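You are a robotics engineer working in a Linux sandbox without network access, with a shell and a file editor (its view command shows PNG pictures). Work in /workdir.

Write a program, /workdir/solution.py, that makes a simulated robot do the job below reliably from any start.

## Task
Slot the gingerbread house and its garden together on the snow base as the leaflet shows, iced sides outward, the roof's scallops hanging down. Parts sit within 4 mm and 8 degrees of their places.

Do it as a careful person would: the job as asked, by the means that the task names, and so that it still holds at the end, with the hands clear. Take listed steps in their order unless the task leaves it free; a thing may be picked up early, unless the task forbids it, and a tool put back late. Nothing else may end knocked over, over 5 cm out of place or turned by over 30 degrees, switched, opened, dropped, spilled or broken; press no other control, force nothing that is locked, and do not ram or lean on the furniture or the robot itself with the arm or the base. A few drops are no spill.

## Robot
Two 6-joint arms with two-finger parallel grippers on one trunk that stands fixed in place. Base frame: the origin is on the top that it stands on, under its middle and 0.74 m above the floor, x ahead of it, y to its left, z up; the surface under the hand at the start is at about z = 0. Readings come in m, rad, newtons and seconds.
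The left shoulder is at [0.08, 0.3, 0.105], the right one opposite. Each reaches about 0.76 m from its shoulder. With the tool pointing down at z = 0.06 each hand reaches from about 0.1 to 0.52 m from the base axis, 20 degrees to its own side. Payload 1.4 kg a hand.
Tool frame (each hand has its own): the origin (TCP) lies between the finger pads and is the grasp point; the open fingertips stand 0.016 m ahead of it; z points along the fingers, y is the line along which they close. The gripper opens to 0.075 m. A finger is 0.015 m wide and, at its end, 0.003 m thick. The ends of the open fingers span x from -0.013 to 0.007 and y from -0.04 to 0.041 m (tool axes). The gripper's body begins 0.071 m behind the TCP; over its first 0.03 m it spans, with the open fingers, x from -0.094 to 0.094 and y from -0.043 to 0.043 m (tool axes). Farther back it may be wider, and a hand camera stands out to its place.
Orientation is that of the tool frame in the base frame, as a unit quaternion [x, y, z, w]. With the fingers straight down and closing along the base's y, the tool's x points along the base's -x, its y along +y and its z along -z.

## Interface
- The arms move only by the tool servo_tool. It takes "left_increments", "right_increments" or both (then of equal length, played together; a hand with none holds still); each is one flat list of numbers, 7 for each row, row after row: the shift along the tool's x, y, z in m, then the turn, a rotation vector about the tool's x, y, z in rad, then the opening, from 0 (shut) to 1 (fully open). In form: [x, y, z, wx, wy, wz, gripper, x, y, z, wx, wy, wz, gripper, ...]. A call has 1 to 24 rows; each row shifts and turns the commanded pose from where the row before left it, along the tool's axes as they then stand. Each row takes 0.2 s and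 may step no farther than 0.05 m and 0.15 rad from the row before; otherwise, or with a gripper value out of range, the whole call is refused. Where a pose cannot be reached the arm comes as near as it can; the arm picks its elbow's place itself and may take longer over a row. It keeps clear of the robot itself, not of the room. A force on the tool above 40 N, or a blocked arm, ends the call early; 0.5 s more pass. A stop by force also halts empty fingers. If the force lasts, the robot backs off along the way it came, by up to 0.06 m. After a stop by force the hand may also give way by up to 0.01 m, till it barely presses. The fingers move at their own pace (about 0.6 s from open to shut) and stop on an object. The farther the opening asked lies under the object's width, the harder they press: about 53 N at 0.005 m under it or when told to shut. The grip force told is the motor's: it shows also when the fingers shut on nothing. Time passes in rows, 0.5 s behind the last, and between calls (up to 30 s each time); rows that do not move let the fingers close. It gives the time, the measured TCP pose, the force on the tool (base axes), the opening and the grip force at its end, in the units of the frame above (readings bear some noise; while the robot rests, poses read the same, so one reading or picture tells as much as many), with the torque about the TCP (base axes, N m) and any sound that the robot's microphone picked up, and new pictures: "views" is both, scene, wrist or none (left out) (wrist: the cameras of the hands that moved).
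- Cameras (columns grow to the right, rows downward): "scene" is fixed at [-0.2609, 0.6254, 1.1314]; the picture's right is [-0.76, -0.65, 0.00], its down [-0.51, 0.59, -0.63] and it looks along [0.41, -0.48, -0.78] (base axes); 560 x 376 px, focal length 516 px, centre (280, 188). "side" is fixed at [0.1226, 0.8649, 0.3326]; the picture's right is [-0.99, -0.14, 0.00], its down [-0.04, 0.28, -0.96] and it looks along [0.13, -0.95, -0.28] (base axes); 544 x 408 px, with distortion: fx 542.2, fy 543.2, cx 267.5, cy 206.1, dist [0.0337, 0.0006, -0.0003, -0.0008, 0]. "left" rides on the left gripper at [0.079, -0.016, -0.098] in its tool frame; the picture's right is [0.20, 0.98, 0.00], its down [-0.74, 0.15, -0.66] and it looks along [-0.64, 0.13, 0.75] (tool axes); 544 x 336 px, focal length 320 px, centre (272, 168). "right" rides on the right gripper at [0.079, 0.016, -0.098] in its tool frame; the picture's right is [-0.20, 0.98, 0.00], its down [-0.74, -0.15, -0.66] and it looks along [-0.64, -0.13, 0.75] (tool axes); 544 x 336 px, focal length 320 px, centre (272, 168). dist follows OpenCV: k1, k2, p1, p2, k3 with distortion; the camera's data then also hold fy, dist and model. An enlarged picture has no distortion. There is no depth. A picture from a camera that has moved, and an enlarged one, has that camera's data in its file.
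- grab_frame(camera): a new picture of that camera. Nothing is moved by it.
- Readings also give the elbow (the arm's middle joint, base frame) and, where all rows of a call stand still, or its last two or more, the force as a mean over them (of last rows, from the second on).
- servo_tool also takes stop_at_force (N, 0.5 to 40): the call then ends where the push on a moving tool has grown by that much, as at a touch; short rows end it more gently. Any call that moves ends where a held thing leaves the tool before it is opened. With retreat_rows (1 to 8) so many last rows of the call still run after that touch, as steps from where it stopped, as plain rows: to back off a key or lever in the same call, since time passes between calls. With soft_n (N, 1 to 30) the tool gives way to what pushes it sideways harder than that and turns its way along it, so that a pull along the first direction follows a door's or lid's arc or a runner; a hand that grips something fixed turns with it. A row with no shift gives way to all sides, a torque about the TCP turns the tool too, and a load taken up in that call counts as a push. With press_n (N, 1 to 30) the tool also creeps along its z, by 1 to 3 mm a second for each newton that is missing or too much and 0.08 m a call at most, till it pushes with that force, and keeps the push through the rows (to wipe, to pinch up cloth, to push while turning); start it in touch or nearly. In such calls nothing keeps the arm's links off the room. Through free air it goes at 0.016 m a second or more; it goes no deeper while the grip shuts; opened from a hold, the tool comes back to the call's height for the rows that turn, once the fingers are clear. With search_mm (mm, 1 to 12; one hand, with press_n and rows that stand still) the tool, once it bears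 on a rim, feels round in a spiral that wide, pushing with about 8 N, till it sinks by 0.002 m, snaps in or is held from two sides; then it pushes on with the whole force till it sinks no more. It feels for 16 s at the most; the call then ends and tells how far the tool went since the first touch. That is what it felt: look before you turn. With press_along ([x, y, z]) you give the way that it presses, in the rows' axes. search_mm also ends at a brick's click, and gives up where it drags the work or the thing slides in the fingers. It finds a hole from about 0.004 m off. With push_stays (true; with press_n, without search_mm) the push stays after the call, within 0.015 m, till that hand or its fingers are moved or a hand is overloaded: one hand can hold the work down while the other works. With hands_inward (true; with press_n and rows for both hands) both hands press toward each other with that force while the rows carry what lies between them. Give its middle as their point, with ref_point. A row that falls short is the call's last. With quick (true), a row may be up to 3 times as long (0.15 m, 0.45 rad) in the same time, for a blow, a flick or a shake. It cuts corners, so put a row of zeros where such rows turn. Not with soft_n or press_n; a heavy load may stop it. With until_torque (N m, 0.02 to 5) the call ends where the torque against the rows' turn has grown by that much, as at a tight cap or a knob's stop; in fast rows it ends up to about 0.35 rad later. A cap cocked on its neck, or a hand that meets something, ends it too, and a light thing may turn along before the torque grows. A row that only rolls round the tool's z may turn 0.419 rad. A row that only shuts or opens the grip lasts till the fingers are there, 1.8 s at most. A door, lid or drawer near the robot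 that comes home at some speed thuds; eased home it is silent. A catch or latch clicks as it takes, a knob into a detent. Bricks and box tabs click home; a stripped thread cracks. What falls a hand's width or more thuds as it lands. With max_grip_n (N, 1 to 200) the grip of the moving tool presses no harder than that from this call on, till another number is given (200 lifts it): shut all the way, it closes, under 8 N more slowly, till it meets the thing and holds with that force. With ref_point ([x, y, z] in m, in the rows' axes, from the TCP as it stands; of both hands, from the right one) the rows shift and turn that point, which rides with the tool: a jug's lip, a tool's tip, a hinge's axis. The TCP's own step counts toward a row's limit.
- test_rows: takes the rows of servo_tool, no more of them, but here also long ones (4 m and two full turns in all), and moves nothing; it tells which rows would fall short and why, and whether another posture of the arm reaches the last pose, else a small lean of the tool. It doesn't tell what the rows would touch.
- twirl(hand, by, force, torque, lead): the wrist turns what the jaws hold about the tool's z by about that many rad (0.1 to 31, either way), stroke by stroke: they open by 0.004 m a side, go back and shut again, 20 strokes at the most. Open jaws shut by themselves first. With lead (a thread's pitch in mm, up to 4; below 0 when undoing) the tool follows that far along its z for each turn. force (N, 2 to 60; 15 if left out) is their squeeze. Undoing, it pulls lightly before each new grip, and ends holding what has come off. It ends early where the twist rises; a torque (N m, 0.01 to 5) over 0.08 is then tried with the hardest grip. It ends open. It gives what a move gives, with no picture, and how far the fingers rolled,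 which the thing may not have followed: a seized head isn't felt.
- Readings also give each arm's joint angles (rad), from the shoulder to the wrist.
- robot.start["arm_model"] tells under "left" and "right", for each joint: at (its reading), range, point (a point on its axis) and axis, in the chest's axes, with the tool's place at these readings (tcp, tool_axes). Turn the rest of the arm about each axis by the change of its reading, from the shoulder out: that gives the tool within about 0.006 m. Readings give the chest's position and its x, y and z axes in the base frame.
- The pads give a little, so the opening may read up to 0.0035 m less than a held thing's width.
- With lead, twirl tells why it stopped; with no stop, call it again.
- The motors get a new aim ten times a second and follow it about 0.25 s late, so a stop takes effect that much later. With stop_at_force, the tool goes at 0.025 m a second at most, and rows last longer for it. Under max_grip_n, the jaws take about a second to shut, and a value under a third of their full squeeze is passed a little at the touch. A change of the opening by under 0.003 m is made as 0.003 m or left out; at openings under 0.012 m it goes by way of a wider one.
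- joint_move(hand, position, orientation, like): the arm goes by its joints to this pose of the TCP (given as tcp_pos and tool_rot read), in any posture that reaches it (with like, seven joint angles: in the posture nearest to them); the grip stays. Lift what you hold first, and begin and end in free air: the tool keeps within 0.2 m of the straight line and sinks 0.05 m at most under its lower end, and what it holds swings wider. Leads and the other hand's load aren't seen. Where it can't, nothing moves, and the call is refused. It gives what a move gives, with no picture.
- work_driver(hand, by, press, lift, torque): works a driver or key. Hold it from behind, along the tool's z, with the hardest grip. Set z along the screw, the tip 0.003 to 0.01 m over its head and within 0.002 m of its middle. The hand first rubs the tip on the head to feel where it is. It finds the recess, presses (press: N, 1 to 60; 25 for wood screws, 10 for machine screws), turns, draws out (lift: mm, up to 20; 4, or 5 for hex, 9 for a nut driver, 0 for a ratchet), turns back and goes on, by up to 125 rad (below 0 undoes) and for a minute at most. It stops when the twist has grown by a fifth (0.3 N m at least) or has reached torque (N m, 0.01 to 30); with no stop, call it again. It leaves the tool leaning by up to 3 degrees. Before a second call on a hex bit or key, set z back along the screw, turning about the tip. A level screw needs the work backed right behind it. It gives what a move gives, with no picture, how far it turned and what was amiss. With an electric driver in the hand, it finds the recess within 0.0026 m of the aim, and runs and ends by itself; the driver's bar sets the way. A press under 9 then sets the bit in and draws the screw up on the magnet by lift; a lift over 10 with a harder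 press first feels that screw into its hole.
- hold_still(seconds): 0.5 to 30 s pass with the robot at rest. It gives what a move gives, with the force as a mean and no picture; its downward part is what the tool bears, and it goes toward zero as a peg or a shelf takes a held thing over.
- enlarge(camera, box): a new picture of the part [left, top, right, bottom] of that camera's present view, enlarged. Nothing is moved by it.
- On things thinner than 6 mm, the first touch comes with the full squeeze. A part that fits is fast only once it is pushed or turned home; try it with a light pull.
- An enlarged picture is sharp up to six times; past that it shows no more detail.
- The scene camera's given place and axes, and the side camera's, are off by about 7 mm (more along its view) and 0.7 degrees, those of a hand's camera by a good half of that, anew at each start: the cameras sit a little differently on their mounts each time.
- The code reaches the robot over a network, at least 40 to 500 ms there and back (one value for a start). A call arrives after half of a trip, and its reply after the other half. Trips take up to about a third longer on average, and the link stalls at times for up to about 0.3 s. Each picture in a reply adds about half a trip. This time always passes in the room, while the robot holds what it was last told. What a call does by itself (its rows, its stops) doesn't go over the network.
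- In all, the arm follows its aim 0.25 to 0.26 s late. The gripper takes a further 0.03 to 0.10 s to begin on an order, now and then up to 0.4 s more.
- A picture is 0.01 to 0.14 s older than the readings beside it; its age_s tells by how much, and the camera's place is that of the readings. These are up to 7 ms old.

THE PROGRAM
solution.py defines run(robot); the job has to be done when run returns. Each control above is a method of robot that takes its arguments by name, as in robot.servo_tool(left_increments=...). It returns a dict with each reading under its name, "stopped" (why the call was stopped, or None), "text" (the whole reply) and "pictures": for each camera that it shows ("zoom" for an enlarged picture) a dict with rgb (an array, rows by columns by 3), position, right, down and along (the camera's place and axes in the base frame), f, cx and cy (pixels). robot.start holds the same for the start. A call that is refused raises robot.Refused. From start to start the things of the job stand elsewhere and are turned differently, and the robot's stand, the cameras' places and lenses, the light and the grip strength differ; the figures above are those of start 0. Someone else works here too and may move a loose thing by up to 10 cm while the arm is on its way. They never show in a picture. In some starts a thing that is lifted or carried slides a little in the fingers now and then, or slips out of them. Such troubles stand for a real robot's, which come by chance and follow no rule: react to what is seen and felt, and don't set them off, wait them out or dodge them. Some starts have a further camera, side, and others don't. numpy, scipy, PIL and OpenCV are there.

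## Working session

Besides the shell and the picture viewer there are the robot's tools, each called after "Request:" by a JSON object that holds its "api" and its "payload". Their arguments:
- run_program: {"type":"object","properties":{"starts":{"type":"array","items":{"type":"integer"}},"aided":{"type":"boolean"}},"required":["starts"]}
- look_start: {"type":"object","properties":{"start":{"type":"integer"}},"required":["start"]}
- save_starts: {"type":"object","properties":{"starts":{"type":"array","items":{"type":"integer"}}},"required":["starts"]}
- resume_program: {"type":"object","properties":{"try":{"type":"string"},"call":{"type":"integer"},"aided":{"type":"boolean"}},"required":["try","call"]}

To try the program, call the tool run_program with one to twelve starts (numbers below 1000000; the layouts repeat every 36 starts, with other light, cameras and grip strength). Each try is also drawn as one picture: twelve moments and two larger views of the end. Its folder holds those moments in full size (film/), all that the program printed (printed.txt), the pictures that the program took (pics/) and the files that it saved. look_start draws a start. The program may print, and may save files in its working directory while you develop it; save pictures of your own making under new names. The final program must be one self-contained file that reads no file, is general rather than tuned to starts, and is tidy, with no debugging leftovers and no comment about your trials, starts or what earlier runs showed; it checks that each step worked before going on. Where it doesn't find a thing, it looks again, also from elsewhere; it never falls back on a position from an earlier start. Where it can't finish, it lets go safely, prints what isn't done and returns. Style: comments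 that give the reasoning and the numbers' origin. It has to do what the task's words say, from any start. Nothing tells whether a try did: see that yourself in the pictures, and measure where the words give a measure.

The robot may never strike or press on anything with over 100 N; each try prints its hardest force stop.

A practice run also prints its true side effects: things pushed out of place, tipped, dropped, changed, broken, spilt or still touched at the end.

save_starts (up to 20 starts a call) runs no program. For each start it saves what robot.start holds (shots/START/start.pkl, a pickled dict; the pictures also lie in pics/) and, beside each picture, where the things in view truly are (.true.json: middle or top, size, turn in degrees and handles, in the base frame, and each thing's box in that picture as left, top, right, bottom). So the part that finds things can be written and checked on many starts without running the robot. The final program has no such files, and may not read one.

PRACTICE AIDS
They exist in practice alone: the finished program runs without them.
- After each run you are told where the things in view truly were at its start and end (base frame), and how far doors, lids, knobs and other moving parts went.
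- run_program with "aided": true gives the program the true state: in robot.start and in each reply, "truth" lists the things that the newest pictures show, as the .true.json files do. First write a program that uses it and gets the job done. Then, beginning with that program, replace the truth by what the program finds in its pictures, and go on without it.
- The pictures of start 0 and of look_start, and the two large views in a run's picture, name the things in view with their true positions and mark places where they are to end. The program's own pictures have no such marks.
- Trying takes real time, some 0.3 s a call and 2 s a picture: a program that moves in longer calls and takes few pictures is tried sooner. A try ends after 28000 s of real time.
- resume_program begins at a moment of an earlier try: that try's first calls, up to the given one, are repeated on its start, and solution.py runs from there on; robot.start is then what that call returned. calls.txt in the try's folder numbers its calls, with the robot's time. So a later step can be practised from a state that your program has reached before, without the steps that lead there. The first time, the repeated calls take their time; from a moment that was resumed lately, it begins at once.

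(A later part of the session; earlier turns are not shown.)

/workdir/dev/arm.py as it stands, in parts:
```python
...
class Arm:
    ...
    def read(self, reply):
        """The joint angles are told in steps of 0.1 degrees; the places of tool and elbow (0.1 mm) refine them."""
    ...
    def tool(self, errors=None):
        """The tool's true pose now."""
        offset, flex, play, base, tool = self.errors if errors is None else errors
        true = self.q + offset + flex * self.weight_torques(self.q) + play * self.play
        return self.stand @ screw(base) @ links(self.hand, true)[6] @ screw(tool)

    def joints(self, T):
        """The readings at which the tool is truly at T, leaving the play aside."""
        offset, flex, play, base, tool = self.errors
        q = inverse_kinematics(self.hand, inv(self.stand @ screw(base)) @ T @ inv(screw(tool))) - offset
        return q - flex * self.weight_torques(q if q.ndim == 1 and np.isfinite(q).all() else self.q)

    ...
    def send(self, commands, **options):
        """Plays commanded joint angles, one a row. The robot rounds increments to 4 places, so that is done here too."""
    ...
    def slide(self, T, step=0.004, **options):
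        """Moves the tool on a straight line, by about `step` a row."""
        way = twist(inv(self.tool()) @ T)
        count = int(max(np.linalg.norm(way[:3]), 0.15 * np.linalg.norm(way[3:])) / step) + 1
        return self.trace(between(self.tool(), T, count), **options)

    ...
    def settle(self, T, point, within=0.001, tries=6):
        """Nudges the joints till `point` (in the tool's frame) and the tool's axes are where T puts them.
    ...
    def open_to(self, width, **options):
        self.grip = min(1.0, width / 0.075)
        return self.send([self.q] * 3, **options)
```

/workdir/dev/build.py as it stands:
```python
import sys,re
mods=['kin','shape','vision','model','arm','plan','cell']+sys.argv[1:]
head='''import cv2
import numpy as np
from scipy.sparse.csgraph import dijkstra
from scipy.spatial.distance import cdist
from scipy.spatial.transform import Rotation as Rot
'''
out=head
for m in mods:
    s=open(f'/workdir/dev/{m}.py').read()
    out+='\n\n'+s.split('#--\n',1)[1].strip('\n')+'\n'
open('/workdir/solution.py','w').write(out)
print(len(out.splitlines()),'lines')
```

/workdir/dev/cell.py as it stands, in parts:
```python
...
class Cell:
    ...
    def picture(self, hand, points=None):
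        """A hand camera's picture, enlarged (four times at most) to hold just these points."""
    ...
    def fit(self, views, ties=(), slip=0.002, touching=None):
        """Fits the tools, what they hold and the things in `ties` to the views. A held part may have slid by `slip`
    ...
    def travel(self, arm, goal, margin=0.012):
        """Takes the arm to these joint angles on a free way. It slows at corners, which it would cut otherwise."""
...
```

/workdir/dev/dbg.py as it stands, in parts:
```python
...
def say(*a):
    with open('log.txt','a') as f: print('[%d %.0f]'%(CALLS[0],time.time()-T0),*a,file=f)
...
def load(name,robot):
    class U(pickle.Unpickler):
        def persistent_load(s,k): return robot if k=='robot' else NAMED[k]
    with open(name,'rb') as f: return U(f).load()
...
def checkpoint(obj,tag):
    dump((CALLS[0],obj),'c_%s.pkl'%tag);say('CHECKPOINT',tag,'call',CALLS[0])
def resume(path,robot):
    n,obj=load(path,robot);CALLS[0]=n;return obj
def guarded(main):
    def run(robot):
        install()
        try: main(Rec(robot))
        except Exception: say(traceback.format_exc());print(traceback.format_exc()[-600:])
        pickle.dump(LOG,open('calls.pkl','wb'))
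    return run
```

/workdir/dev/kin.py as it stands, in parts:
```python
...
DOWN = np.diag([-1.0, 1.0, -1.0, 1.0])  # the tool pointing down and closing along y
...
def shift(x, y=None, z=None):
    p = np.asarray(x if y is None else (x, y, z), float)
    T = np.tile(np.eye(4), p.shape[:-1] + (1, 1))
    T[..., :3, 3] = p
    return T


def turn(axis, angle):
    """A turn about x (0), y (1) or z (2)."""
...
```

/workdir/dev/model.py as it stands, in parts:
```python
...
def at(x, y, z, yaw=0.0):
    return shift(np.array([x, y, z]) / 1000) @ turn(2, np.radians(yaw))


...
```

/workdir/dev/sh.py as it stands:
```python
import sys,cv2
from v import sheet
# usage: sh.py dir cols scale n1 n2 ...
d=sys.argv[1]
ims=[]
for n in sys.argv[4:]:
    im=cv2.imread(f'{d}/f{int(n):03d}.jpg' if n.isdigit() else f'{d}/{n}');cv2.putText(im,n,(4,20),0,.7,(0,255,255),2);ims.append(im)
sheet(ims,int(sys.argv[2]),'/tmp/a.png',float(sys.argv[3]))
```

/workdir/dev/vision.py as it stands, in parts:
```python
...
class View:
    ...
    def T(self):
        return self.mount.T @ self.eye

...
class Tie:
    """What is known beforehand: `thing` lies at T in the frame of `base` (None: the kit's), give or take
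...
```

Request:
{"api": "resume_program", "payload": {"try": "011_start0", "call": 30}}

```text
start 0: the program ran to its end; ended at 192 s after 98 calls; force stops 0; side effects: gb wall0 broken; picture: runs/013_start0/film.png
truly, at the start (base frame, m): gingerbread side wall middle [0.24, 0.25, 0.047], turned -90.0 degrees; gingerbread side wall middle [0.31, 0.25, 0.047], turned -90.0 degrees; gingerbread door gable middle [0.4, -0.2, 0.071], turned -90.0 degrees; gingerbread window gable middle [0.475, -0.2, 0.071], turned -90.0 degrees; gingerbread roof panel middle [0.39, 0.25, 0.045], turned -90.0 degrees; gingerbread roof panel middle [0.465, 0.25, 0.045], turned -90.0 degrees; gingerbread ridge strip middle [0.3, 0.392, 0.026], turned -90.0 degrees; gingerbread chimney middle [0.29, -0.421, 0.01], turned -2.0 degrees; gumdrop middle [0.371, -0.233, 0.02], turned -55.0 degrees; peppermint stick middle [0.385, -0.345, 0.042], turned -90.0 degrees; gingerbread fence middle [0.24, -0.155, 0.03], turned -90.0 degrees; gumdrop middle [0.486, -0.354, 0.02], turned -74.0 degrees; peppermint stick middle [0.455, -0.345, 0.042], turned -90.0 degrees; gingerbread fence middle [0.24, -0.245, 0.03], turned -90.0 degrees; gingerbread fir tree middle [0.32, -0.155, 0.05], turned -90.0 degrees; gingerbread man middle [0.32, -0.24, 0.047], turned -90.0 degrees
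truly, at the end (base frame, m): gingerbread side wall middle [7.45, 6.25, -60.705], turned -90.0 degrees; gingerbread side wall middle [0.31, 0.25, 0.047], turned -90.0 degrees; gingerbread door gable middle [0.4, -0.2, 0.071], turned -90.0 degrees; gingerbread window gable middle [0.475, -0.2, 0.071], turned -90.0 degrees; gingerbread roof panel middle [0.39, 0.25, 0.045], turned -90.0 degrees; gingerbread roof panel middle [0.465, 0.25, 0.045], turned -90.0 degrees; gingerbread ridge strip middle [0.3, 0.392, 0.026], turned -90.0 degrees; gingerbread chimney middle [0.29, -0.421, 0.01], turned -2.0 degrees; gumdrop middle [0.371, -0.233, 0.02], turned -55.0 degrees; peppermint stick middle [0.385, -0.345, 0.042], turned -90.0 degrees; gingerbread fence middle [0.24, -0.155, 0.03], turned -90.0 degrees; gumdrop middle [0.486, -0.354, 0.02], turned -74.0 degrees; peppermint stick middle [0.455, -0.345, 0.042], turned -90.0 degrees; gingerbread fence middle [0.24, -0.245, 0.03], turned -90.0 degrees; gingerbread fir tree middle [0.32, -0.155, 0.05], turned -90.0 degrees; gingerbread man middle [0.32, -0.24, 0.047], turned -90.0 degrees
```

```bash
cd /workdir/runs/013_start0; cat log.txt
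```

```text
[30 1] grasp 0.5036598013111928 [-0.  -1.8 66.8] [-180.   15.  -90.] 0.0052474487139159
[34 9] fit 1 0.2s | left f320 481 0.82 d[ 0.6 -2.3 -0.5  7.   2.6 -4.2]
      wall 150 0.86 at [240.3 250.2  11.9] [-0.  -0.1 -0.3] sd [ 0.8  0.4  0.3  2.5 11.2  2.2]
[36 11] miss [-0.5 -0.2  0.3 -0.2 -3.2 -3.1]
[37 13] fit 2 0.2s | left f320 458 0.77 d[ 0.6  0.2 -0.5 -0.3  1.4  1.9]
      wall 286 0.71 at [240.4 250.3  11.8] [ 0.  -0.4 -0. ] sd [0.2 0.4 0.2 2.4 2.9 1.6]
[38 15] REPLY None ['heard: crash']
[38 15] t: 82.1
left_tcp_pos: [0.2384, 0.2457, 0.0784]
left_tool_rot: [0.709, -0.696, -0.083, -0.078]
left_wrist_force: [0.2, -0.5, -0.6]
left_mean force: [-0.4, 0.11, -0.45]
left_wrist_torque: [-0.01, -0.01, -0.01]
left_opening: 0.0
left_finger_force: 37.8
left_joint angles: [0.267, -0.304, 0.0, 2.244, 1.271, 1.789, 1.862]
left_elbow: [0.0031, 0.316, 0.357]
right_tcp_pos: [0.2397, -0.2568, 0.1721]
right_tool_rot: [-0.176, 0.971, -0.097, 0.131]
right_wrist_force: [1.8, 0.6, 0.3]
right_mean force: [1.15, 1.03, 1.79]
right_wrist_torque: [0.03, 0.05, 0.01]
right_opening: 0.0751
right_finger_force: 0.1
right_joint angles: [0.452, -0.347, 0.0, 1.925, 1.36, 1.827, 0.068]
right_elbow: [-0.0029, -0.3309, 0.3531]
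left joints allow a turn about the tool's z of: [4.189, -0.175]
chest position: [0.0, 0.0001, 0.1049]
chest axes: [[1.0, 0.0, 0.0], [0.0, 1.0, 0.0], [0.0, 0.0, 1.0]]
heard: crash
[38 15] seat [-0.3 -2.8 67.2] [179.6  14.7 -90.5]
[39 19] fit 3 0.2s | left f320 474 0.64 d[ 0.4 -0.2 -0.2  1.5  1.4  1. ]
      wall 124 0.17 at [240.6 249.5  11.1] [ 0.9 -0.5 -0.3] sd [ 1.1  1.2  1.5 14.6 14.6  7.9] seat d[-0.  0. -0.  0.  0.  0.]
[40 21] opening 0.0
[41 22] fit 4 0.2s | left f320 470 0.72 d[ 0.1  0.2  0.3 -0.2  0.9 -0.3]
      wall 183 0.10 at [238.4 250.1  36.2] [-0.4  0.2 -0.8] sd [ 0.5  2.4  1.6 27.2  8.1  6.8] seat d[-0.  0. -0.  0.  0.  0.]
[41 22] seat [-0.3 -2.8 67.2] [179.6  14.7 -90.5]
[46 35] fit 5 0.5s | left f320 481 0.91 d[-1.5  0.7 -0.8 -5.3 -1.8  1.4] | right f320 481 0.74 d[ 0.3  0.5 -0.3  0.4 -1.2 -0.5]
      wall 461 0.15 at [392.9  68.2  45.3] [ -0.5  -1.4 -90.5] sd [0.2 0.7 0.5 8.1 7.6 5.5] seat d[-0.  0. -0.  0.  0.  0.]
[46 35] seat [-0.3 -2.8 67.2] [179.6  14.7 -90.5]
[46 35] CHECKPOINT b call 46
[47 37] slid [-2.2 -1.8 11.5 -6.5  3.9 -2.9]
[49 39] fit 6 0.6s | left f320 478 0.91 d[ 0.7 -0.1  1.  -2.2  2.1  1.2] | right f643 395 0.72 d[-0.2 -0.2  0.1 -0.2 -2.  -0.7]
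      wall 645 0.25 at [394.   69.8  26.6] [  0.3  -1.5 -90.8] sd [0.3 0.3 0.2 3.9 6.9 5.2] seat d[-0.  0. -0.  0.  0.  0.]
[49 39] seen [-2.3 -2.  10.8 -7.6  5.2 -3.2]
[59 46] settled [-0.6 -0.5 12.6 -1.8  0.9  1.4] 10
[60 46] 11 [-0.8 -0.7  9.9 -1.9  4.  -1.8] [0.8 0.6 1.1]
[61 47] 10 [-0.1 -1.   9.1 -2.1  0.3  0.9] [ 2.1 -1.5  0.7]
[62 48] 9 [ 0.1  0.8  9.8  2.8 -0.3  0.3] [-4.3  2.3 -1.6]
[63 48] 8 [-0.7  0.3  7.9 -2.  -0.7 -3.3] [0.1 0.6 1.1]
[64 49] 7 [ 0.7 -0.3  8.2  0.6 -1.6 -1.8] [ 2.7 -1.9  1.3]
[65 50] 5 [ 0.6 -0.6  5.4 -0.9 -1.3 -0.6] [ 1.2 -0.7  1.9]
[66 51] 3 [-0.8 -1.2  3.  -3.7  1.3  2.3] [ 0.  -1.6  1.5]
[67 52] 1 [-2.  -1.8 -0.5 -5.3  4.8  0.8] [-0.3 -1.2  1.4]
[68 53] 0 [-0.7 -0.1 -0.3 -0.3  0.7 -3.2] [-1.5  1.9 -2.1]
[69 54] -1 [-0.4  0.1 -0.7 -0.1 -0.3  0. ] [0.9 0.  1.1]
[70 55] -2 [-0.9 -1.2 -2.8 -3.7  1.3  2.2] [ 0.7 -0.2  2.3]
[72 56] fit 7 0.6s | left f320 478 0.91 d[ 0.3 -0.2 -0.3 -2.3  2.7  0.7] | right f641 394 0.64 d[-2.  -1.9 -0.5  6.6 -5.  -3.4]
      wall 546 0.10 at [395.1  70.1  13.3] [  1.    0.1 -89.7] sd [0.5 0.4 0.4 5.8 9.3 4.8] seat d[-0.  0. -0.  0.  0.  0.]
[72 56] seen [-0.9 -1.2 -2.8 -3.7  1.3  2.2]
[74 61] slid [ 0.8 -0.9 13.4 -2.8 -0.7  0.2]
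[76 63] fit 8 0.7s | left f320 479 0.91 d[ 0.1 -0.1 -0.4 -1.8  0.4  1.2] | right f637 387 0.62 d[-1.8 -2.  -0.2  5.3 -4.  -4. ]
      wall 627 0.16 at [397.   68.5  32.2] [  2.6   0.1 -89.3] sd [0.2 0.3 0.3 4.9 5.8 5.2] seat d[-0.  0. -0.  0.  0.  0.]
[76 63] seen [ 0.8 -1.  13.4 -2.8  0.1 -0. ]
[83 67] settled [ 0.3  0.1 12.3 -0.2 -1.5  1.9] 7
[84 68] 11 [-0.6 -0.5 10.  -2.8  2.2  0.2] [ 1.4 -0.6  0.8]
[85 69] 10 [-0.4 -0.6  9.3 -1.9  2.8 -4.9] [ 3.7 -2.3  1.8]
[86 69] 9 [-0.3 -0.5  9.  -1.2  1.8 -2.4] [ 1.9 -2.2  0.3]
[87 70] 8 [-0.8  0.1  7.1  0.3  1.9 -1.3] [ 1.8 -1.2  0.1]
[88 70] 7 [-0.  -0.2  6.8 -1.8 -0.5 -0.2] [-3.1  2.6 -1.8]
[89 71] 5 [-1.2 -1.5  3.4 -5.7  3.5  2.4] [0.7 0.  1.4]
[90 72] 3 [-0.3 -2.4  1.5 -5.6  4.4 -3.2] [0.7 0.4 1.8]
[91 73] 1 [-0.1 -1.5  0.5 -3.3  4.5 -4.8] [-0.7  0.7  2. ]
[92 73] 0 [-0.5 -1.5 -0.  -4.3  0.5 -0.5] [ 3.1 -2.3  1.9]
[93 74] -1 [-2.1 -2.4 -3.5 -8.9  5.1  1.1] [-2.2  0.2  0.4]
[94 75] -2 [ 0.2  0.8 -0.6  1.1 -1.6  2.3] [-3.7  3.2 -1.4]
[96 77] fit 9 0.6s | left f320 478 0.90 d[ 0.4  0.1 -0.4 -2.   2.   0.9] | right f636 405 0.42 d[-2.  -1.9 -0.4  4.8 -5.4 -1.1]
      wall 561 0.12 at [396.9  69.8  17.6] [  1.4   0.1 -89.5] sd [0.3 0.4 0.4 6.7 8.  5.3] seat d[-0.  0. -0.  0.  0.  0.]
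[96 77] seen [ 0.2  0.8 -0.6  1.1 -1.6  2.3]
[98 81] slid [-0.  -2.1 12.1 -5.   3.8  0.7]
[100 83] fit 10 0.6s | left f320 481 0.90 d[ 0.1 -0.6  0.2  0.3  0.7  0.8] | right f633 386 0.34 d[-2.  -1.8 -0.6  4.2 -6.1  0.4]
      wall 621 0.19 at [394.8  69.2  26. ] [  1.3   0.5 -89.6] sd [0.2 0.4 0.3 6.8 4.8 4.3] seat d[-0.  0. -0.  0.  0.  0.]
[100 83] seen [ 0.1 -2.2 12.  -5.2  3.8  0.5]
[110 90] settled [-0.4 -1.5 12.2 -5.2  2.2 -0.3] 10
[111 91] 11 [-1.4 -2.2  9.1 -7.7  4.3  0.4] [ 3.4 -2.9  1.3]
[112 92] 10 [-0.1  0.6 10.5  0.8 -0.9  2.6] [ 0.1 -0.7 -2. ]
[113 93] 9 [-0.1  1.   9.8  1.9 -0.2 -0.3] [ 3.3 -1.8  2.1]
[114 94] 8 [-0.1 -0.5  7.8 -1.3  1.8 -0.1] [ 4.1 -1.4  2. ]
[115 94] 7 [ 0.2 -0.7  7.8 -1.9  0.1 -4.3] [ 2.1 -2.6  2.1]
[116 95] 5 [-0.5 -1.   6.3 -3.7  0.6  0.2] [ 2.6 -2.3  1.5]
[117 96] 3 [-1.4 -0.4  4.5 -3.4  0.2  3.4] [ 2.4 -2.6  1.7]
[118 97] 1 [-1.7 -0.7  1.3 -5.2  2.1  3.5] [0.6 0.2 2.2]
[119 98] 0 [-0.6 -2.1  0.  -7.   2.3  0.6] [-0.3 -0.2  2.3]
[120 99] -1 [ 0.1 -2.9 -1.6 -6.8  3.2 -5.5] [0.8 0.6 1.8]
[121 100] -2 [-0.2 -3.2 -4.2 -7.4  4.1 -3.4] [ 1.9 -1.   1.9]
[123 102] fit 11 0.6s | left f320 478 0.90 d[ 0.1 -0.5 -0.2  0.7  0.2  1.1] | right f633 401 0.10 d[-0.6  0.3 -0.3 -0.6 -2.8 -0.8]
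      wall 539 0.10 at [394.9  69.9  12.3] [  1.7   0.1 -90.1] sd [0.6 0.6 0.6 7.9 9.7 5.2] seat d[-0.  0. -0.  0.  0.  0.]
[123 102] seen [-0.2 -3.2 -4.2 -7.4  4.1 -3.4]
[128 107] fit 12 0.5s | left f320 484 0.93 d[ 0.9  0.4  0.6 -3.   3.2  0.8] | right f639 447 0.09 d[-0.6  0.2 -0.3 -0.5 -2.7 -0.9]
      wall 604 0.09 at [395.   69.9  12. ] [  1.8   0.2 -90.4] sd [ 0.9  0.4  0.4  5.7 12.6  4.1]
[128 107] CHECKPOINT c call 128
```

```bash
cd /workdir/dev
cat > x.py <<'E'
from dbg import *
#--
def main(robot):
    def g(v,n,**k):
        r=robot.servo_tool(left_increments=[0,0,0,0,0,0,v]*n,**k);return r
    for f in (3,5,7,8,10,12,14,16,18,20,22,25,28,31,35):
        r=g(0,1,max_grip_n=f);t=r['t'];s=(r['left_opening'],r['left_finger_force'])
        r=g(0,4);say(f,t,s,r['left_opening'],r['left_finger_force'])
        if r['left_opening']<.002: break
        r=g(.28,2)
run=guarded(main)
E
python3 build.py dbg x
```

```text
1328 lines
```

Request:
{"api": "resume_program", "payload": {"try": "013_start0", "call": 37}}

```text
start 0: the program ran to its end; ended at 106 s after 17 calls; force stops 0; side effects: gb wall0 broken; picture: runs/014_start0/film.png
truly, at the start (base frame, m): gingerbread side wall middle [0.24, 0.25, 0.047], turned -90.0 degrees; gingerbread side wall middle [0.31, 0.25, 0.047], turned -90.0 degrees; gingerbread door gable middle [0.4, -0.2, 0.071], turned -90.0 degrees; gingerbread window gable middle [0.475, -0.2, 0.071], turned -90.0 degrees; gingerbread roof panel middle [0.39, 0.25, 0.045], turned -90.0 degrees; gingerbread roof panel middle [0.465, 0.25, 0.045], turned -90.0 degrees; gingerbread ridge strip middle [0.3, 0.392, 0.026], turned -90.0 degrees; gingerbread chimney middle [0.29, -0.421, 0.01], turned -2.0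 degrees; gumdrop middle [0.371, -0.233, 0.02], turned -55.0 degrees; peppermint stick middle [0.385, -0.345, 0.042], turned -90.0 degrees; gingerbread fence middle [0.24, -0.155, 0.03], turned -90.0 degrees; gumdrop middle [0.486, -0.354, 0.02], turned -74.0 degrees; peppermint stick middle [0.455, -0.345, 0.042], turned -90.0 degrees; gingerbread fence middle [0.24, -0.245, 0.03], turned -90.0 degrees; gingerbread fir tree middle [0.32, -0.155, 0.05], turned -90.0 degrees; gingerbread man middle [0.32, -0.24, 0.047], turned -90.0 degrees
truly, at the end (base frame, m): gingerbread side wall middle [7.45, 6.25, -60.705], turned -90.0 degrees; gingerbread side wall middle [0.31, 0.25, 0.047], turned -90.0 degrees; gingerbread door gable middle [0.4, -0.2, 0.071], turned -90.0 degrees; gingerbread window gable middle [0.475, -0.2, 0.071], turned -90.0 degrees; gingerbread roof panel middle [0.39, 0.25, 0.045], turned -90.0 degrees; gingerbread roof panel middle [0.465, 0.25, 0.045], turned -90.0 degrees; gingerbread ridge strip middle [0.3, 0.392, 0.026], turned -90.0 degrees; gingerbread chimney middle [0.29, -0.421, 0.01], turned -2.0 degrees; gumdrop middle [0.371, -0.233, 0.02], turned -55.0 degrees; peppermint stick middle [0.385, -0.345, 0.042], turned -90.0 degrees; gingerbread fence middle [0.24, -0.155, 0.03], turned -90.0 degrees; gumdrop middle [0.486, -0.354, 0.02], turned -74.0 degrees; peppermint stick middle [0.455, -0.345, 0.042], turned -90.0 degrees; gingerbread fence middle [0.24, -0.245, 0.03], turned -90.0 degrees; gingerbread fir tree middle [0.32, -0.155, 0.05], turned -90.0 degrees; gingerbread man middle [0.32, -0.24, 0.047], turned -90.0 degrees
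```

```bash
cd /workdir/runs/014_start0; cat log.txt; head -40 calls.txt | tail -12
```

```text
[2 15] 3 82.1 (0.0068, 2.1) 0.0068 2.0
[5 22] 5 86.5 (0.0068, 5.3) 0.0068 5.2
[8 29] 7 91.0 (0.0068, 5.9) 0.0068 5.8
[11 35] 8 95.6 (0.0068, 6.0) 0.0068 5.8
[14 42] 10 100.0 (0.0068, 6.8) 0.0068 6.0
[16 46] REPLY None ['heard: crash']
[17 49] 12 104.7 (0.0, 41.2) 0.0 41.0
29 66.8 s servo_tool
30 67.0 s grab_frame
31 69.2 s servo_tool
32 74.9 s servo_tool
33 76.4 s servo_tool
34 76.5 s grab_frame
35 79.1 s servo_tool
36 80.0 s servo_tool
37 80.3 s grab_frame
38 82.1 s servo_tool
39 83.6 s servo_tool
40 84.8 s servo_tool
```

```bash
cd /workdir/dev; cat > x.py <<'E'
from dbg import *
#--
def main(robot):
    def g(v,n,**k):
        r=robot.servo_tool(left_increments=[0,0,0,0,0,0,v]*n,**k);return r
    for f in (4,6,7,7.9,9,10,11,12,14,16,18,20,22,25,28,31,35):
        r=g(0,1,max_grip_n=f);t=r['t'];s=(r['left_opening'],r['left_finger_force'])
        r=g(0,3);say(f,t,s,r['left_opening'],r['left_finger_force'])
        if f==4: say(r['text'])
        if r['left_opening']<.002: break
run=guarded(main)
E
python3 build.py dbg x
```

```text
1328 lines
```

Request:
{"api": "resume_program", "payload": {"try": "013_start0", "call": 37}}

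```text
start 0: the program ran to its end; ended at 84 s after 2 calls; force stops 0; side effects: gb wall0 broken; picture: runs/015_start0/film.png
truly, at the start (base frame, m): gingerbread side wall middle [0.24, 0.25, 0.047], turned -90.0 degrees; gingerbread side wall middle [0.31, 0.25, 0.047], turned -90.0 degrees; gingerbread door gable middle [0.4, -0.2, 0.071], turned -90.0 degrees; gingerbread window gable middle [0.475, -0.2, 0.071], turned -90.0 degrees; gingerbread roof panel middle [0.39, 0.25, 0.045], turned -90.0 degrees; gingerbread roof panel middle [0.465, 0.25, 0.045], turned -90.0 degrees; gingerbread ridge strip middle [0.3, 0.392, 0.026], turned -90.0 degrees; gingerbread chimney middle [0.29, -0.421, 0.01], turned -2.0 degrees; gumdrop middle [0.371, -0.233, 0.02], turned -55.0 degrees; peppermint stick middle [0.385, -0.345, 0.042], turned -90.0 degrees; gingerbread fence middle [0.24, -0.155, 0.03], turned -90.0 degrees; gumdrop middle [0.486, -0.354, 0.02], turned -74.0 degrees; peppermint stick middle [0.455, -0.345, 0.042], turned -90.0 degrees; gingerbread fence middle [0.24, -0.245, 0.03], turned -90.0 degrees; gingerbread fir tree middle [0.32, -0.155, 0.05], turned -90.0 degrees; gingerbread man middle [0.32, -0.24, 0.047], turned -90.0 degrees
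truly, at the end (base frame, m): gingerbread side wall middle [7.45, 6.25, -60.705], turned -90.0 degrees; gingerbread side wall middle [0.31, 0.25, 0.047], turned -90.0 degrees; gingerbread door gable middle [0.4, -0.2, 0.071], turned -90.0 degrees; gingerbread window gable middle [0.475, -0.2, 0.071], turned -90.0 degrees; gingerbread roof panel middle [0.39, 0.25, 0.045], turned -90.0 degrees; gingerbread roof panel middle [0.465, 0.25, 0.045], turned -90.0 degrees; gingerbread ridge strip middle [0.3, 0.392, 0.026], turned -90.0 degrees; gingerbread chimney middle [0.29, -0.421, 0.01], turned -2.0 degrees; gumdrop middle [0.371, -0.233, 0.02], turned -55.0 degrees; peppermint stick middle [0.385, -0.345, 0.042], turned -90.0 degrees; gingerbread fence middle [0.24, -0.155, 0.03], turned -90.0 degrees; gumdrop middle [0.486, -0.354, 0.02], turned -74.0 degrees; peppermint stick middle [0.455, -0.345, 0.042], turned -90.0 degrees; gingerbread fence middle [0.24, -0.245, 0.03], turned -90.0 degrees; gingerbread fir tree middle [0.32, -0.155, 0.05], turned -90.0 degrees; gingerbread man middle [0.32, -0.24, 0.047], turned -90.0 degrees
```

```bash
cd /workdir/runs/015_start0; grep -v "^right\|^chest" log.txt
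```

```text
[1 3] REPLY None ['heard: crash']
[2 4] 4 82.3 (0.0, 0.3) 0.0 0.2
[2 4] t: 83.6
left_tcp_pos: [0.2394, 0.2459, 0.0785]
left_tool_rot: [0.71, -0.695, -0.082, -0.08]
left_wrist_force: [-0.5, 0.8, 0.4]
left_mean force: [-0.78, 0.04, -0.15]
left_wrist_torque: [-0.01, 0.06, -0.03]
left_opening: 0.0
left_finger_force: 0.2
left_joint angles: [0.267, -0.304, 0.0, 2.244, 1.269, 1.791, 1.868]
left_elbow: [0.003, 0.3161, 0.357]
left joints allow a turn about the tool's z of: [4.189, -0.175]
```

```bash
cd /workdir/runs; cat 015_start0/calls.txt | tail -3; ls 015_start0/film; python3 ../dev/sh.py 013_start0 2 0.9 2 3
```

```text
37 80.3 s grab_frame
38 82.3 s servo_tool
39 83.6 s servo_tool
00_80s.png
01_80s.png
02_80s.png
03_80s.png
04_80s.png
05_80s.png
06_84s.png
07_84s.png
08_84s.png
09_84s.png
10_84s.png
11_84s.png
```

View /tmp/a.png

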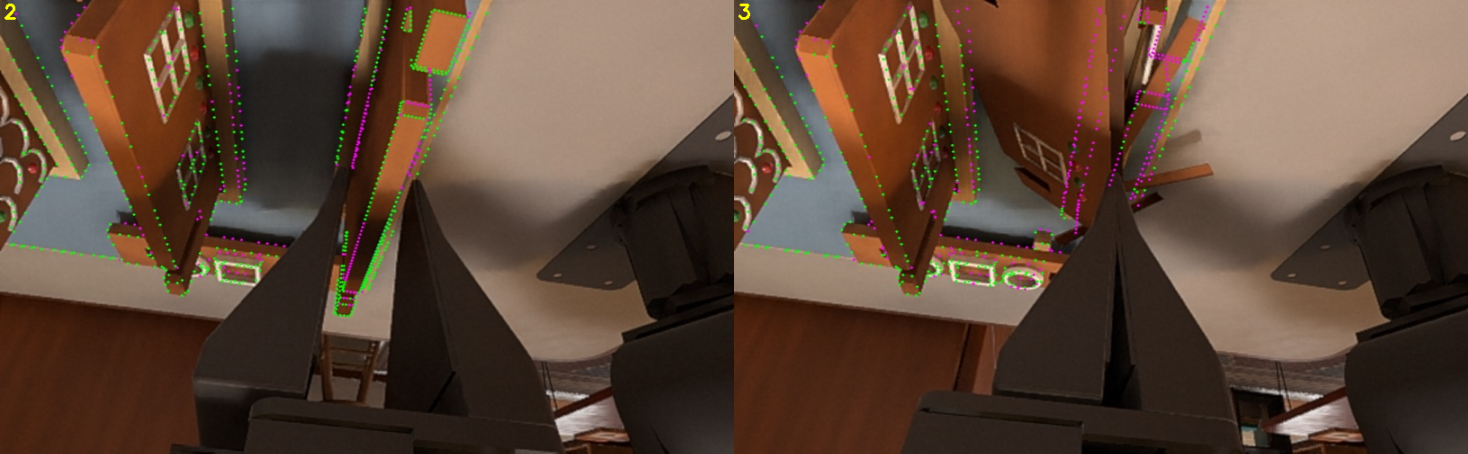

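```bash
cd /workdir/dev; cat > x.py <<'E'
from dbg import *
#--
def main(robot):
    cell=resume('/workdir/runs/011_start0/c_a.pkl',robot);L,R=cell.arms['left'],cell.arms['right']
    for h,a in cell.arms.items(): a.lens=pickle.load(open('/workdir/shots/0/start.pkl','rb'))['pictures'][h]
    def g(w,n=1,**k):
        L.grip=w/75;r=L.send([L.q]*n,**k);return r['left_opening']*1e3,r['left_finger_force']
    for k,part in enumerate(cell.parts[:4]):
        G=shift(0,0,.06)@turn(2,-np.pi/2)@turn(1,.25)@DOWN@shift(0,0,-.007)
        L.open_to(.021)
        cell.travel(L,L.joints(part.T@G@shift(0,0,-.035)))
        cell.fit([cell.picture('left')],[Tie(part,None,part.T,[.001,.001,.0003,.003,.02,.005])])
        L.slide(part.T@G);say('miss',L.settle(part.T@G,np.zeros(3))*1e3)
        if k==0:
            for w in (7.5,7,6.6,6.2,5.8,5.4,5,4.6,4.2,3.8,3.4,3,2,1):
                a=g(w);say('pos',w,a,g(w,3))
                if a[0]<w+.1 and w<6.5: break
                g(14)
        if k==1:
            for f in (3,4,6,7.9,9,10,12,14,16,18,20,22,25,28,31,35):
                a=g(0,max_grip_n=f);say('raise',f,a,g(0,3))
                if a[0]<3: break
        if k==2:
            for i in range(10):
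                a=g(0,max_grip_n=4);say('lim4',a)
                if a[0]<3: break
                g(21)
        if k==3:
            for i in range(10):
                a=g(5,max_grip_n=7);say('lim7 to5',a)
                if a[0]<5.3: break
                g(21)
        g(21);L.slide(L.tool()@shift(0,0,-.04))
run=guarded(main)
E
python3 build.py dbg x
```

```text
1351 lines
```

Request:
{"api": "resume_program", "payload": {"try": "011_start0", "call": 30}}

```text
start 0: the program ran to its end; ended at 92 s after 18 calls; force stops 0; side effects: gb wall0 broken; picture: runs/016_start0/film.png
truly, at the start (base frame, m): gingerbread side wall middle [0.24, 0.25, 0.047], turned -90.0 degrees; gingerbread side wall middle [0.31, 0.25, 0.047], turned -90.0 degrees; gingerbread door gable middle [0.4, -0.2, 0.071], turned -90.0 degrees; gingerbread window gable middle [0.475, -0.2, 0.071], turned -90.0 degrees; gingerbread roof panel middle [0.39, 0.25, 0.045], turned -90.0 degrees; gingerbread roof panel middle [0.465, 0.25, 0.045], turned -90.0 degrees; gingerbread ridge strip middle [0.3, 0.392, 0.026], turned -90.0 degrees; gingerbread chimney middle [0.29, -0.421, 0.01], turned -2.0 degrees; gumdrop middle [0.371, -0.233, 0.02], turned -55.0 degrees; peppermint stick middle [0.385, -0.345, 0.042], turned -90.0 degrees; gingerbread fence middle [0.24, -0.155, 0.03], turned -90.0 degrees; gumdrop middle [0.486, -0.354, 0.02], turned -74.0 degrees; peppermint stick middle [0.455, -0.345, 0.042], turned -90.0 degrees; gingerbread fence middle [0.24, -0.245, 0.03], turned -90.0 degrees; gingerbread fir tree middle [0.32, -0.155, 0.05], turned -90.0 degrees; gingerbread man middle [0.32, -0.24, 0.047], turned -90.0 degrees
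truly, at the end (base frame, m): gingerbread side wall middle [7.45, 6.25, -60.705], turned -90.0 degrees; gingerbread side wall middle [0.31, 0.25, 0.047], turned -90.0 degrees; gingerbread door gable middle [0.4, -0.2, 0.071], turned -90.0 degrees; gingerbread window gable middle [0.475, -0.2, 0.071], turned -90.0 degrees; gingerbread roof panel middle [0.39, 0.25, 0.045], turned -90.0 degrees; gingerbread roof panel middle [0.465, 0.25, 0.045], turned -90.0 degrees; gingerbread ridge strip middle [0.3, 0.392, 0.026], turned -90.0 degrees; gingerbread chimney middle [0.29, -0.421, 0.01], turned -2.0 degrees; gumdrop middle [0.371, -0.233, 0.02], turned -54.0 degrees; peppermint stick middle [0.385, -0.345, 0.042], turned -90.0 degrees; gingerbread fence middle [0.24, -0.155, 0.03], turned -90.0 degrees; gumdrop middle [0.486, -0.354, 0.02], turned -74.0 degrees; peppermint stick middle [0.455, -0.345, 0.042], turned -90.0 degrees; gingerbread fence middle [0.24, -0.245, 0.03], turned -90.0 degrees; gingerbread fir tree middle [0.32, -0.155, 0.05], turned -90.0 degrees; gingerbread man middle [0.32, -0.24, 0.047], turned -90.0 degrees
Traceback (most recent call last):
  File "solution.py", line 1314, in run
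    try: main(Rec(robot))
         ~~~~^^^^^^^^^^^^
  File "solution.py", line 1333, in main
    a=g(w);say('pos',w,a,g(w,3))
  File "solution.py", line 1324, in g
    L.grip=w/75;r=L.send([L.q]*n,**k);return r['left_opening']*1e3,r['left_finger_force']
                  ~~~~~~^^^^^^^^^^^^^
  File "solution.py", line 871, in send
    raise Stopped(reply['stopped'] or 'out of reach')
<run_path>.Stopped: stopped in row 1 (left hand): the held thing left the tool; the commanded pose is now the measured one
```

```bash
cd /workdir/runs/016_start0; grep -v "^right\|^chest" log.txt | cut -c1-150
```

```text
[33 4] fit 1 0.3s | left f320 481 0.89 d[-0.7  2.6 -0.9 -9.3 -4.5 -0.7]
      wall 150 0.63 at [239.9 250.2  12. ] [-0.   0.1 -0.1] sd [ 0.8  0.3  0.3  2.8 11.3  2.4]
[35 7] miss [-0.2  0.6 -0.4 -5.6  1.6 -1.1]
[37 11] pos 7.5 (6.8, 1.5) (6.8, 2.0)
[40 14] pos 7 (7.9, 0.1) (7.9, 0.2)
[43 19] pos 6.6 (6.8, 5.3) (6.8, 5.4)
[46 23] pos 6.2 (6.8, 6.3) (6.8, 6.1)
[48 26] REPLY stopped in row 1 (left hand): the held thing left the tool; the commanded pose is now the measured one ['heard: crash']
[48 26] Traceback (most recent call last):
  File "solution.py", line 1314, in run
    try: main(Rec(robot))
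         ~~~~^^^^^^^^^^^^
  File "solution.py", line 1333, in main
    a=g(w);say('pos',w,a,g(w,3))
  File "solution.py", line 1324, in g
    L.grip=w/75;r=L.send([L.q]*n,**k);return r['left_opening']*1e3,r['left_finger_force']
                  ~~~~~~^^^^^^^^^^^^^
  File "solution.py", line 871, in send
    raise Stopped(reply['stopped'] or 'out of reach')
<run_path>.Stopped: stopped in row 1 (left hand): the held thing left the tool; the commanded pose is now the measured one
```

```bash
cd /workdir/dev; python3 - <<'E'
s=open('x.py').read()
s=s.replace("        L.grip=w/75;r=L.send([L.q]*n,**k);return r['left_opening']*1e3,r['left_finger_force']","""        L.grip=w/75;t=robot.last['t'] if robot.last and 't' in robot.last else 0
        try: L.send([L.q]*n,**k)
        except Stopped: pass
        r=robot.last;return round(r['left_opening']*1e3,1),r['left_finger_force'],round(r['t']-t,1)""")
a=s.index("        if k==0:");b=s.index("        if k==1:")
s=s[:a]+"""        if k==0:
            for i in range(10):
                b=g(9,max_grip_n=4);a=g(0);say('near',b,a)
                if a[0]<3: break
                g(21)
"""+s[b:]
s=s.replace("a=g(5,max_grip_n=7);say('lim7 to5',a)\n                if a[0]<5.3","a=g(0,max_grip_n=2);say('lim2',a)\n                if a[0]<3")
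open('x.py','w').write(s)
E
python3 build.py dbg x
```

```text
1354 lines
```

Request:
{"api": "resume_program", "payload": {"try": "011_start0", "call": 30}}

```text
start 0: the program ran to its end; ended at 173 s after 73 calls; force stops 0; side effects: gb wall0 broken; gb wall1 broken; gb roof0 broken; gb roof1 broken; picture: runs/017_start0/film.png
truly, at the start (base frame, m): gingerbread side wall middle [0.24, 0.25, 0.047], turned -90.0 degrees; gingerbread side wall middle [0.31, 0.25, 0.047], turned -90.0 degrees; gingerbread door gable middle [0.4, -0.2, 0.071], turned -90.0 degrees; gingerbread window gable middle [0.475, -0.2, 0.071], turned -90.0 degrees; gingerbread roof panel middle [0.39, 0.25, 0.045], turned -90.0 degrees; gingerbread roof panel middle [0.465, 0.25, 0.045], turned -90.0 degrees; gingerbread ridge strip middle [0.3, 0.392, 0.026], turned -90.0 degrees; gingerbread chimney middle [0.29, -0.421, 0.01], turned -2.0 degrees; gumdrop middle [0.371, -0.233, 0.02], turned -55.0 degrees; peppermint stick middle [0.385, -0.345, 0.042], turned -90.0 degrees; gingerbread fence middle [0.24, -0.155, 0.03], turned -90.0 degrees; gumdrop middle [0.486, -0.354, 0.02], turned -74.0 degrees; peppermint stick middle [0.455, -0.345, 0.042], turned -90.0 degrees; gingerbread fence middle [0.24, -0.245, 0.03], turned -90.0 degrees; gingerbread fir tree middle [0.32, -0.155, 0.05], turned -90.0 degrees; gingerbread man middle [0.32, -0.24, 0.047], turned -90.0 degrees
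truly, at the end (base frame, m): gingerbread side wall middle [7.45, 6.25, -60.705], turned -90.0 degrees; gingerbread side wall middle [7.45, 5.25, -60.705], turned -90.0 degrees; gingerbread door gable middle [0.4, -0.2, 0.071], turned -90.0 degrees; gingerbread window gable middle [0.475, -0.2, 0.071], turned -90.0 degrees; gingerbread roof panel middle [7.45, 2.25, -60.707], turned -90.0 degrees; gingerbread roof panel middle [0.465, 0.25, 0.045], turned -90.0 degrees; gingerbread ridge strip middle [0.3, 0.392, 0.026], turned -90.0 degrees; gingerbread chimney middle [0.29, -0.421, 0.01], turned -2.0 degrees; gumdrop middle [0.371, -0.233, 0.02], turned -55.0 degrees; peppermint stick middle [0.385, -0.345, 0.042], turned -90.0 degrees; gingerbread fence middle [0.24, -0.155, 0.03], turned -90.0 degrees; gumdrop middle [0.486, -0.354, 0.02], turned -74.0 degrees; peppermint stick middle [0.455, -0.345, 0.042], turned -90.0 degrees; gingerbread fence middle [0.24, -0.245, 0.03], turned -90.0 degrees; gingerbread fir tree middle [0.32, -0.155, 0.05], turned -90.0 degrees; gingerbread man middle [0.32, -0.24, 0.047], turned -90.0 degrees
```

```bash
cd /workdir/runs/017_start0; grep -v "^right\|^chest\|fit\| sd " log.txt | cut -c1-150
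```

```text
[35 6] miss [-0.   0.6 -0.5 -6.4 -0.3  0. ]
[37 9] REPLY None ['heard: crash']
[37 9] near (6.8, 1.4, 1.4) (0.0, 37.1, 1.4)
[48 20] miss [-0.1  0.4 -0.3 -1.6 -1.4  2.1]
[50 23] raise 3 (11.0, 0.0, 0.9) (6.8, 4.8, 1.2)
[52 27] raise 4 (6.8, 4.6, 0.9) (6.8, 4.5, 1.3)
[54 31] raise 6 (6.8, 4.7, 0.9) (6.8, 4.6, 1.3)
[55 33] REPLY stopped in row 1 (left hand): the held thing left the tool; the commanded pose is now the measured one ['heard: crash']
[56 35] raise 7.9 (0.0, 1.5, 0.8) (0.0, 1.4, 1.3)
[64 44] miss [ 0.2 -0.  -0.4 -0.9 -0.2  0. ]
[65 45] lim4 (11.0, 0.1, 0.9)
[67 50] lim4 (6.8, 6.3, 1.4)
[69 56] REPLY None ['heard: crash']
[69 56] lim4 (0.0, 0.1, 1.9)
[81 69] miss [ 0.7  0.6 -2.  -7.1 -2.4 -0.6]
[82 70] lim2 (6.8, 5.3, 1.4)
[84 74] lim2 (6.8, 5.5, 1.7)
[86 77] lim2 (6.8, 5.7, 1.4)
[88 84] lim2 (6.8, 5.7, 1.7)
[90 91] lim2 (6.8, 6.5, 1.7)
[92 97] lim2 (6.8, 5.5, 1.7)
[94 103] REPLY None ['heard: crash']
[94 103] lim2 (6.3, 37.2, 1.9)
[96 109] lim2 (6.5, 27.4, 1.9)
[98 114] lim2 (6.5, 24.2, 1.7)
[100 120] lim2 (6.1, 43.0, 1.9)
```

```bash
cd /workdir/dev; cat > x.py <<'E'
from dbg import *
#--
def main(robot):
    cell=resume('/workdir/runs/011_start0/c_a.pkl',robot);L,R=cell.arms['left'],cell.arms['right']
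    for h,a in cell.arms.items(): a.lens=pickle.load(open('/workdir/shots/0/start.pkl','rb'))['pictures'][h]
    def g(*ws,both=True,**k):
        t=robot.last['t'] if robot.last and 't' in robot.last else 0
        rows=sum([[0,0,0,0,0,0,w/75] for w in ws],[])
        r=robot.servo_tool(left_increments=rows,**({'right_increments':rows} if both else {}),**k)
        return '%s>%.1f/%.1f'%(ws[-1],r['left_opening']*1e3,r['left_finger_force'])+(',%.1f/%.1f'%(r['right_opening']*1e3,r['right_finger_force']) if both else '')+'(%.1f)'%(r['t']-t)
    for w in (7,7,7,7,6.5,6,5.5,5,4,3,2,1): say(g(14),g(w))
    for s in (11,17,21,30): say(g(s),g(7),g(s),g(7))
    say(g(20),*[g(w) for w in (19,18,17,16,15,14,13,12,11,10,9,8,7,6,5)])
    say(g(20),g(17,14,11,8),g(20),g(17,14,11,8),g(20),g(17,14,11,8))
    # on the end of a rack
    T=at(240,329,14)@turn(2,np.pi/2)@turn(1,.0)@DOWN@shift(0,0,-.012)
    T=at(240,250+80,14)@turn(2,-np.pi/2)@turn(1,.45)@DOWN@shift(0,0,-.012)
    L.open_to(.04);cell.travel(L,L.joints(T@shift(0,0,-.05)));cell.fit([cell.picture('left')]);L.slide(T);say(L.settle(T,np.zeros(3))*1e3)
    checkpoint(cell,'a')
    for w in (25,24.5,24,23.5,23,22.5,22,21,20,19,18): say(g(31,both=False),g(w,both=False))
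    for f in (1,2,4,7,10,15): say(f,g(38,both=False,max_grip_n=f),g(0,both=False),g(0,0,0,both=False),g(38,both=False),g(0,both=False))
run=guarded(main)
E
python3 build.py dbg x
```

```text
1339 lines
```

Request:
{"api": "resume_program", "payload": {"try": "011_start0", "call": 30}}

```text
start 0: the program ran to its end; ended at 323 s after 124 calls; force stops 0; side effects: gb wall0 broken; gb board is still touched; bit~0/3 is still touched; bit~0/6 is still touched; picture: runs/018_start0/film.png
truly, at the start (base frame, m): gingerbread side wall middle [0.24, 0.25, 0.047], turned -90.0 degrees; gingerbread side wall middle [0.31, 0.25, 0.047], turned -90.0 degrees; gingerbread door gable middle [0.4, -0.2, 0.071], turned -90.0 degrees; gingerbread window gable middle [0.475, -0.2, 0.071], turned -90.0 degrees; gingerbread roof panel middle [0.39, 0.25, 0.045], turned -90.0 degrees; gingerbread roof panel middle [0.465, 0.25, 0.045], turned -90.0 degrees; gingerbread ridge strip middle [0.3, 0.392, 0.026], turned -90.0 degrees; gingerbread chimney middle [0.29, -0.421, 0.01], turned -2.0 degrees; gumdrop middle [0.371, -0.233, 0.02], turned -55.0 degrees; peppermint stick middle [0.385, -0.345, 0.042], turned -90.0 degrees; gingerbread fence middle [0.24, -0.155, 0.03], turned -90.0 degrees; gumdrop middle [0.486, -0.354, 0.02], turned -74.0 degrees; peppermint stick middle [0.455, -0.345, 0.042], turned -90.0 degrees; gingerbread fence middle [0.24, -0.245, 0.03], turned -90.0 degrees; gingerbread fir tree middle [0.32, -0.155, 0.05], turned -90.0 degrees; gingerbread man middle [0.32, -0.24, 0.047], turned -90.0 degrees
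truly, at the end (base frame, m): gingerbread side wall middle [7.457, 6.25, -60.706], turned -90.0 degrees; gingerbread side wall middle [0.311, 0.25, 0.047], turned -90.0 degrees; gingerbread door gable middle [0.401, -0.2, 0.071], turned -90.0 degrees; gingerbread window gable middle [0.476, -0.2, 0.071], turned -90.0 degrees; gingerbread roof panel middle [0.391, 0.25, 0.045], turned -90.0 degrees; gingerbread roof panel middle [0.466, 0.25, 0.045], turned -90.0 degrees; gingerbread ridge strip middle [0.301, 0.392, 0.026], turned -90.0 degrees; gingerbread chimney middle [0.29, -0.421, 0.01], turned -2.0 degrees; gumdrop middle [0.372, -0.233, 0.02], turned -55.0 degrees; peppermint stick middle [0.385, -0.345, 0.042], turned -90.0 degrees; gingerbread fence middle [0.241, -0.155, 0.03], turned -90.0 degrees; gumdrop middle [0.486, -0.354, 0.02], turned -74.0 degrees; peppermint stick middle [0.455, -0.345, 0.042], turned -90.0 degrees; gingerbread fence middle [0.241, -0.245, 0.03], turned -90.0 degrees; gingerbread fir tree middle [0.321, -0.155, 0.05], turned -90.0 degrees; gingerbread man middle [0.321, -0.24, 0.047], turned -90.0 degrees
```

```bash
cd /workdir/runs/018_start0; grep -v "^right\|^chest\|fit\| sd " log.txt | cut -c1-550
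```

```text
[32 1] 14>14.2/0.1,14.0/0.1(68.4) 7>6.7/0.1,6.1/0.1(1.1)
[34 3] 14>13.7/0.1,14.2/0.0(1.3) 7>7.2/0.2,6.5/0.1(1.1)
[36 4] 14>14.2/0.1,14.6/0.0(0.9) 7>6.3/0.1,7.0/0.1(1.1)
[38 5] 14>14.2/0.0,14.0/0.1(1.1) 7>6.7/0.0,7.9/0.1(1.2)
[40 6] 14>13.7/0.1,14.0/0.1(0.9) 6.5>7.2/0.0,5.9/0.0(1.1)
[42 7] 14>14.2/0.0,13.9/0.0(1.1) 6>6.5/0.0,5.8/0.1(1.1)
[44 8] 14>14.4/0.2,13.9/0.0(0.9) 5.5>4.9/0.1,5.8/0.0(1.1)
[46 10] 14>13.9/0.1,13.7/0.1(1.1) 5>5.8/0.2,5.2/0.0(1.1)
[48 11] 14>13.9/0.1,14.2/0.0(1.0) 4>3.4/0.2,4.7/0.0(1.1)
[50 12] 14>14.6/0.0,13.7/0.1(1.1) 3>3.1/0.0,3.2/0.0(1.1)
[52 13] 14>14.0/0.0,14.2/0.0(1.1) 2>2.0/0.0,2.5/0.1(1.0)
[54 14] 14>14.0/0.2,14.6/0.1(1.1) 1>0.0/40.4,0.0/35.7(1.1)
[58 17] 11>11.0/0.1,11.0/0.1(1.1) 7>6.7/0.0,7.9/0.0(1.1) 11>10.6/0.0,11.0/0.1(1.4) 7>7.0/0.1,7.7/0.0(1.3)
[62 19] 17>16.9/0.2,16.7/0.0(1.1) 7>5.9/0.0,7.7/0.0(1.0) 17>16.9/0.1,16.7/0.0(1.1) 7>6.1/0.1,7.4/0.0(1.1)
[66 22] 21>21.1/0.0,21.4/0.1(1.1) 7>6.1/0.0,6.8/0.0(1.0) 21>21.1/0.1,20.9/0.1(1.1) 7>6.3/0.0,7.6/0.0(1.1)
[70 25] 30>30.2/0.0,29.5/0.2(1.1) 7>6.5/0.0,7.0/0.0(1.1) 30>29.5/0.0,30.1/0.0(1.5) 7>7.0/0.1,6.1/0.0(1.1)
[86 34] 20>20.0/0.0,20.2/0.0(1.1) 19>20.0/0.1,20.2/0.1(0.8) 18>16.9/0.0,17.3/0.1(1.4) 17>16.9/0.0,17.3/0.2(0.9) 16>16.9/0.0,17.3/0.0(0.9) 15>14.0/0.0,14.2/0.1(0.9) 14>14.0/0.2,14.2/0.1(0.9) 13>14.0/0.0,14.2/0.0(0.8) 12>11.0/0.1,11.2/0.0(1.5) 11>11.0/0.1,11.2/0.1(0.8) 10>10.1/0.0,10.3/0.0(1.3) 9>10.1/0.0,10.3/0.1(1.1) 8>7.9/0.0,8.5/0.1(1.4) 7>7.9/0.1,8.5/0.1(0.9) 6>5.8/0.0,6.7/0.0(1.3) 5>5.8/0.1,6.7/0.0(0.9)
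[92 39] 20>19.8/0.1,19.6/0.1(1.1) 8>8.3/0.2,7.2/0.0(2.0) 20>20.2/0.1,20.2/0.1(1.1) 8>7.6/0.0,8.5/0.1(2.0) 20>20.5/0.1,20.5/0.2(1.1) 8>7.4/0.1,7.0/0.1(2.0)
[96 47] REPLY None ['heard: crash']
[102 56] [ -2.2   2.6   0.4 -10.7 -10.1  -5.7]
[102 56] CHECKPOINT a call 102
[104 67] 31>31.7/1.9(1.1) 25>30.4/26.2(5.6)
[106 78] 31>31.3/0.0(1.5) 24.5>30.4/31.5(5.7)
[108 89] 31>31.3/0.1(1.5) 24>30.4/32.1(5.7)
[110 99] 31>31.5/1.0(1.4) 23.5>30.4/36.8(5.7)
[112 110] 31>31.3/0.8(1.5) 23>30.4/36.8(5.7)
[114 122] 31>31.3/0.1(1.4) 22.5>30.4/42.5(5.7)
[116 135] 31>31.3/0.1(1.9) 22>30.4/42.6(5.7)
[118 146] 31>31.3/0.5(1.5) 21>30.2/47.0(5.7)
[120 158] 31>31.3/0.9(1.4) 20>30.2/52.2(5.7)
[122 170] 31>31.5/1.0(1.4) 19>30.2/52.4(5.7)
[124 182] 31>31.3/0.4(1.5) 18>30.2/53.1(5.7)
[129 208] 1 38>38.3/0.0(1.3) 0>31.0/4.8(6.2) 0>31.0/5.4(2.0) 38>38.0/0.1(1.4) 0>32.2/1.2(5.7)
[134 230] 2 38>38.2/0.1(1.1) 0>32.4/1.5(5.6) 0>32.4/1.5(1.3) 38>38.3/0.0(1.2) 0>31.0/5.2(5.7)
[139 256] 4 38>38.0/0.0(1.0) 0>31.0/7.0(5.7) 0>31.0/6.2(1.3) 38>38.0/0.1(1.1) 0>31.0/6.6(5.7)
[144 281] 7 38>38.0/0.1(1.4) 0>31.0/9.7(5.7) 0>31.0/9.5(1.3) 38>38.0/0.0(1.0) 0>31.0/10.4(5.7)
[149 304] 10 38>37.8/0.1(1.1) 0>31.0/10.1(5.7) 0>31.0/9.8(1.3) 38>38.0/0.1(0.9) 0>31.0/7.5(5.7)
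[154 326] 15 38>38.0/0.1(1.1) 0>31.0/9.6(5.6) 0>31.0/9.6(1.3) 38>38.0/0.0(0.9) 0>31.0/9.8(5.7)
```

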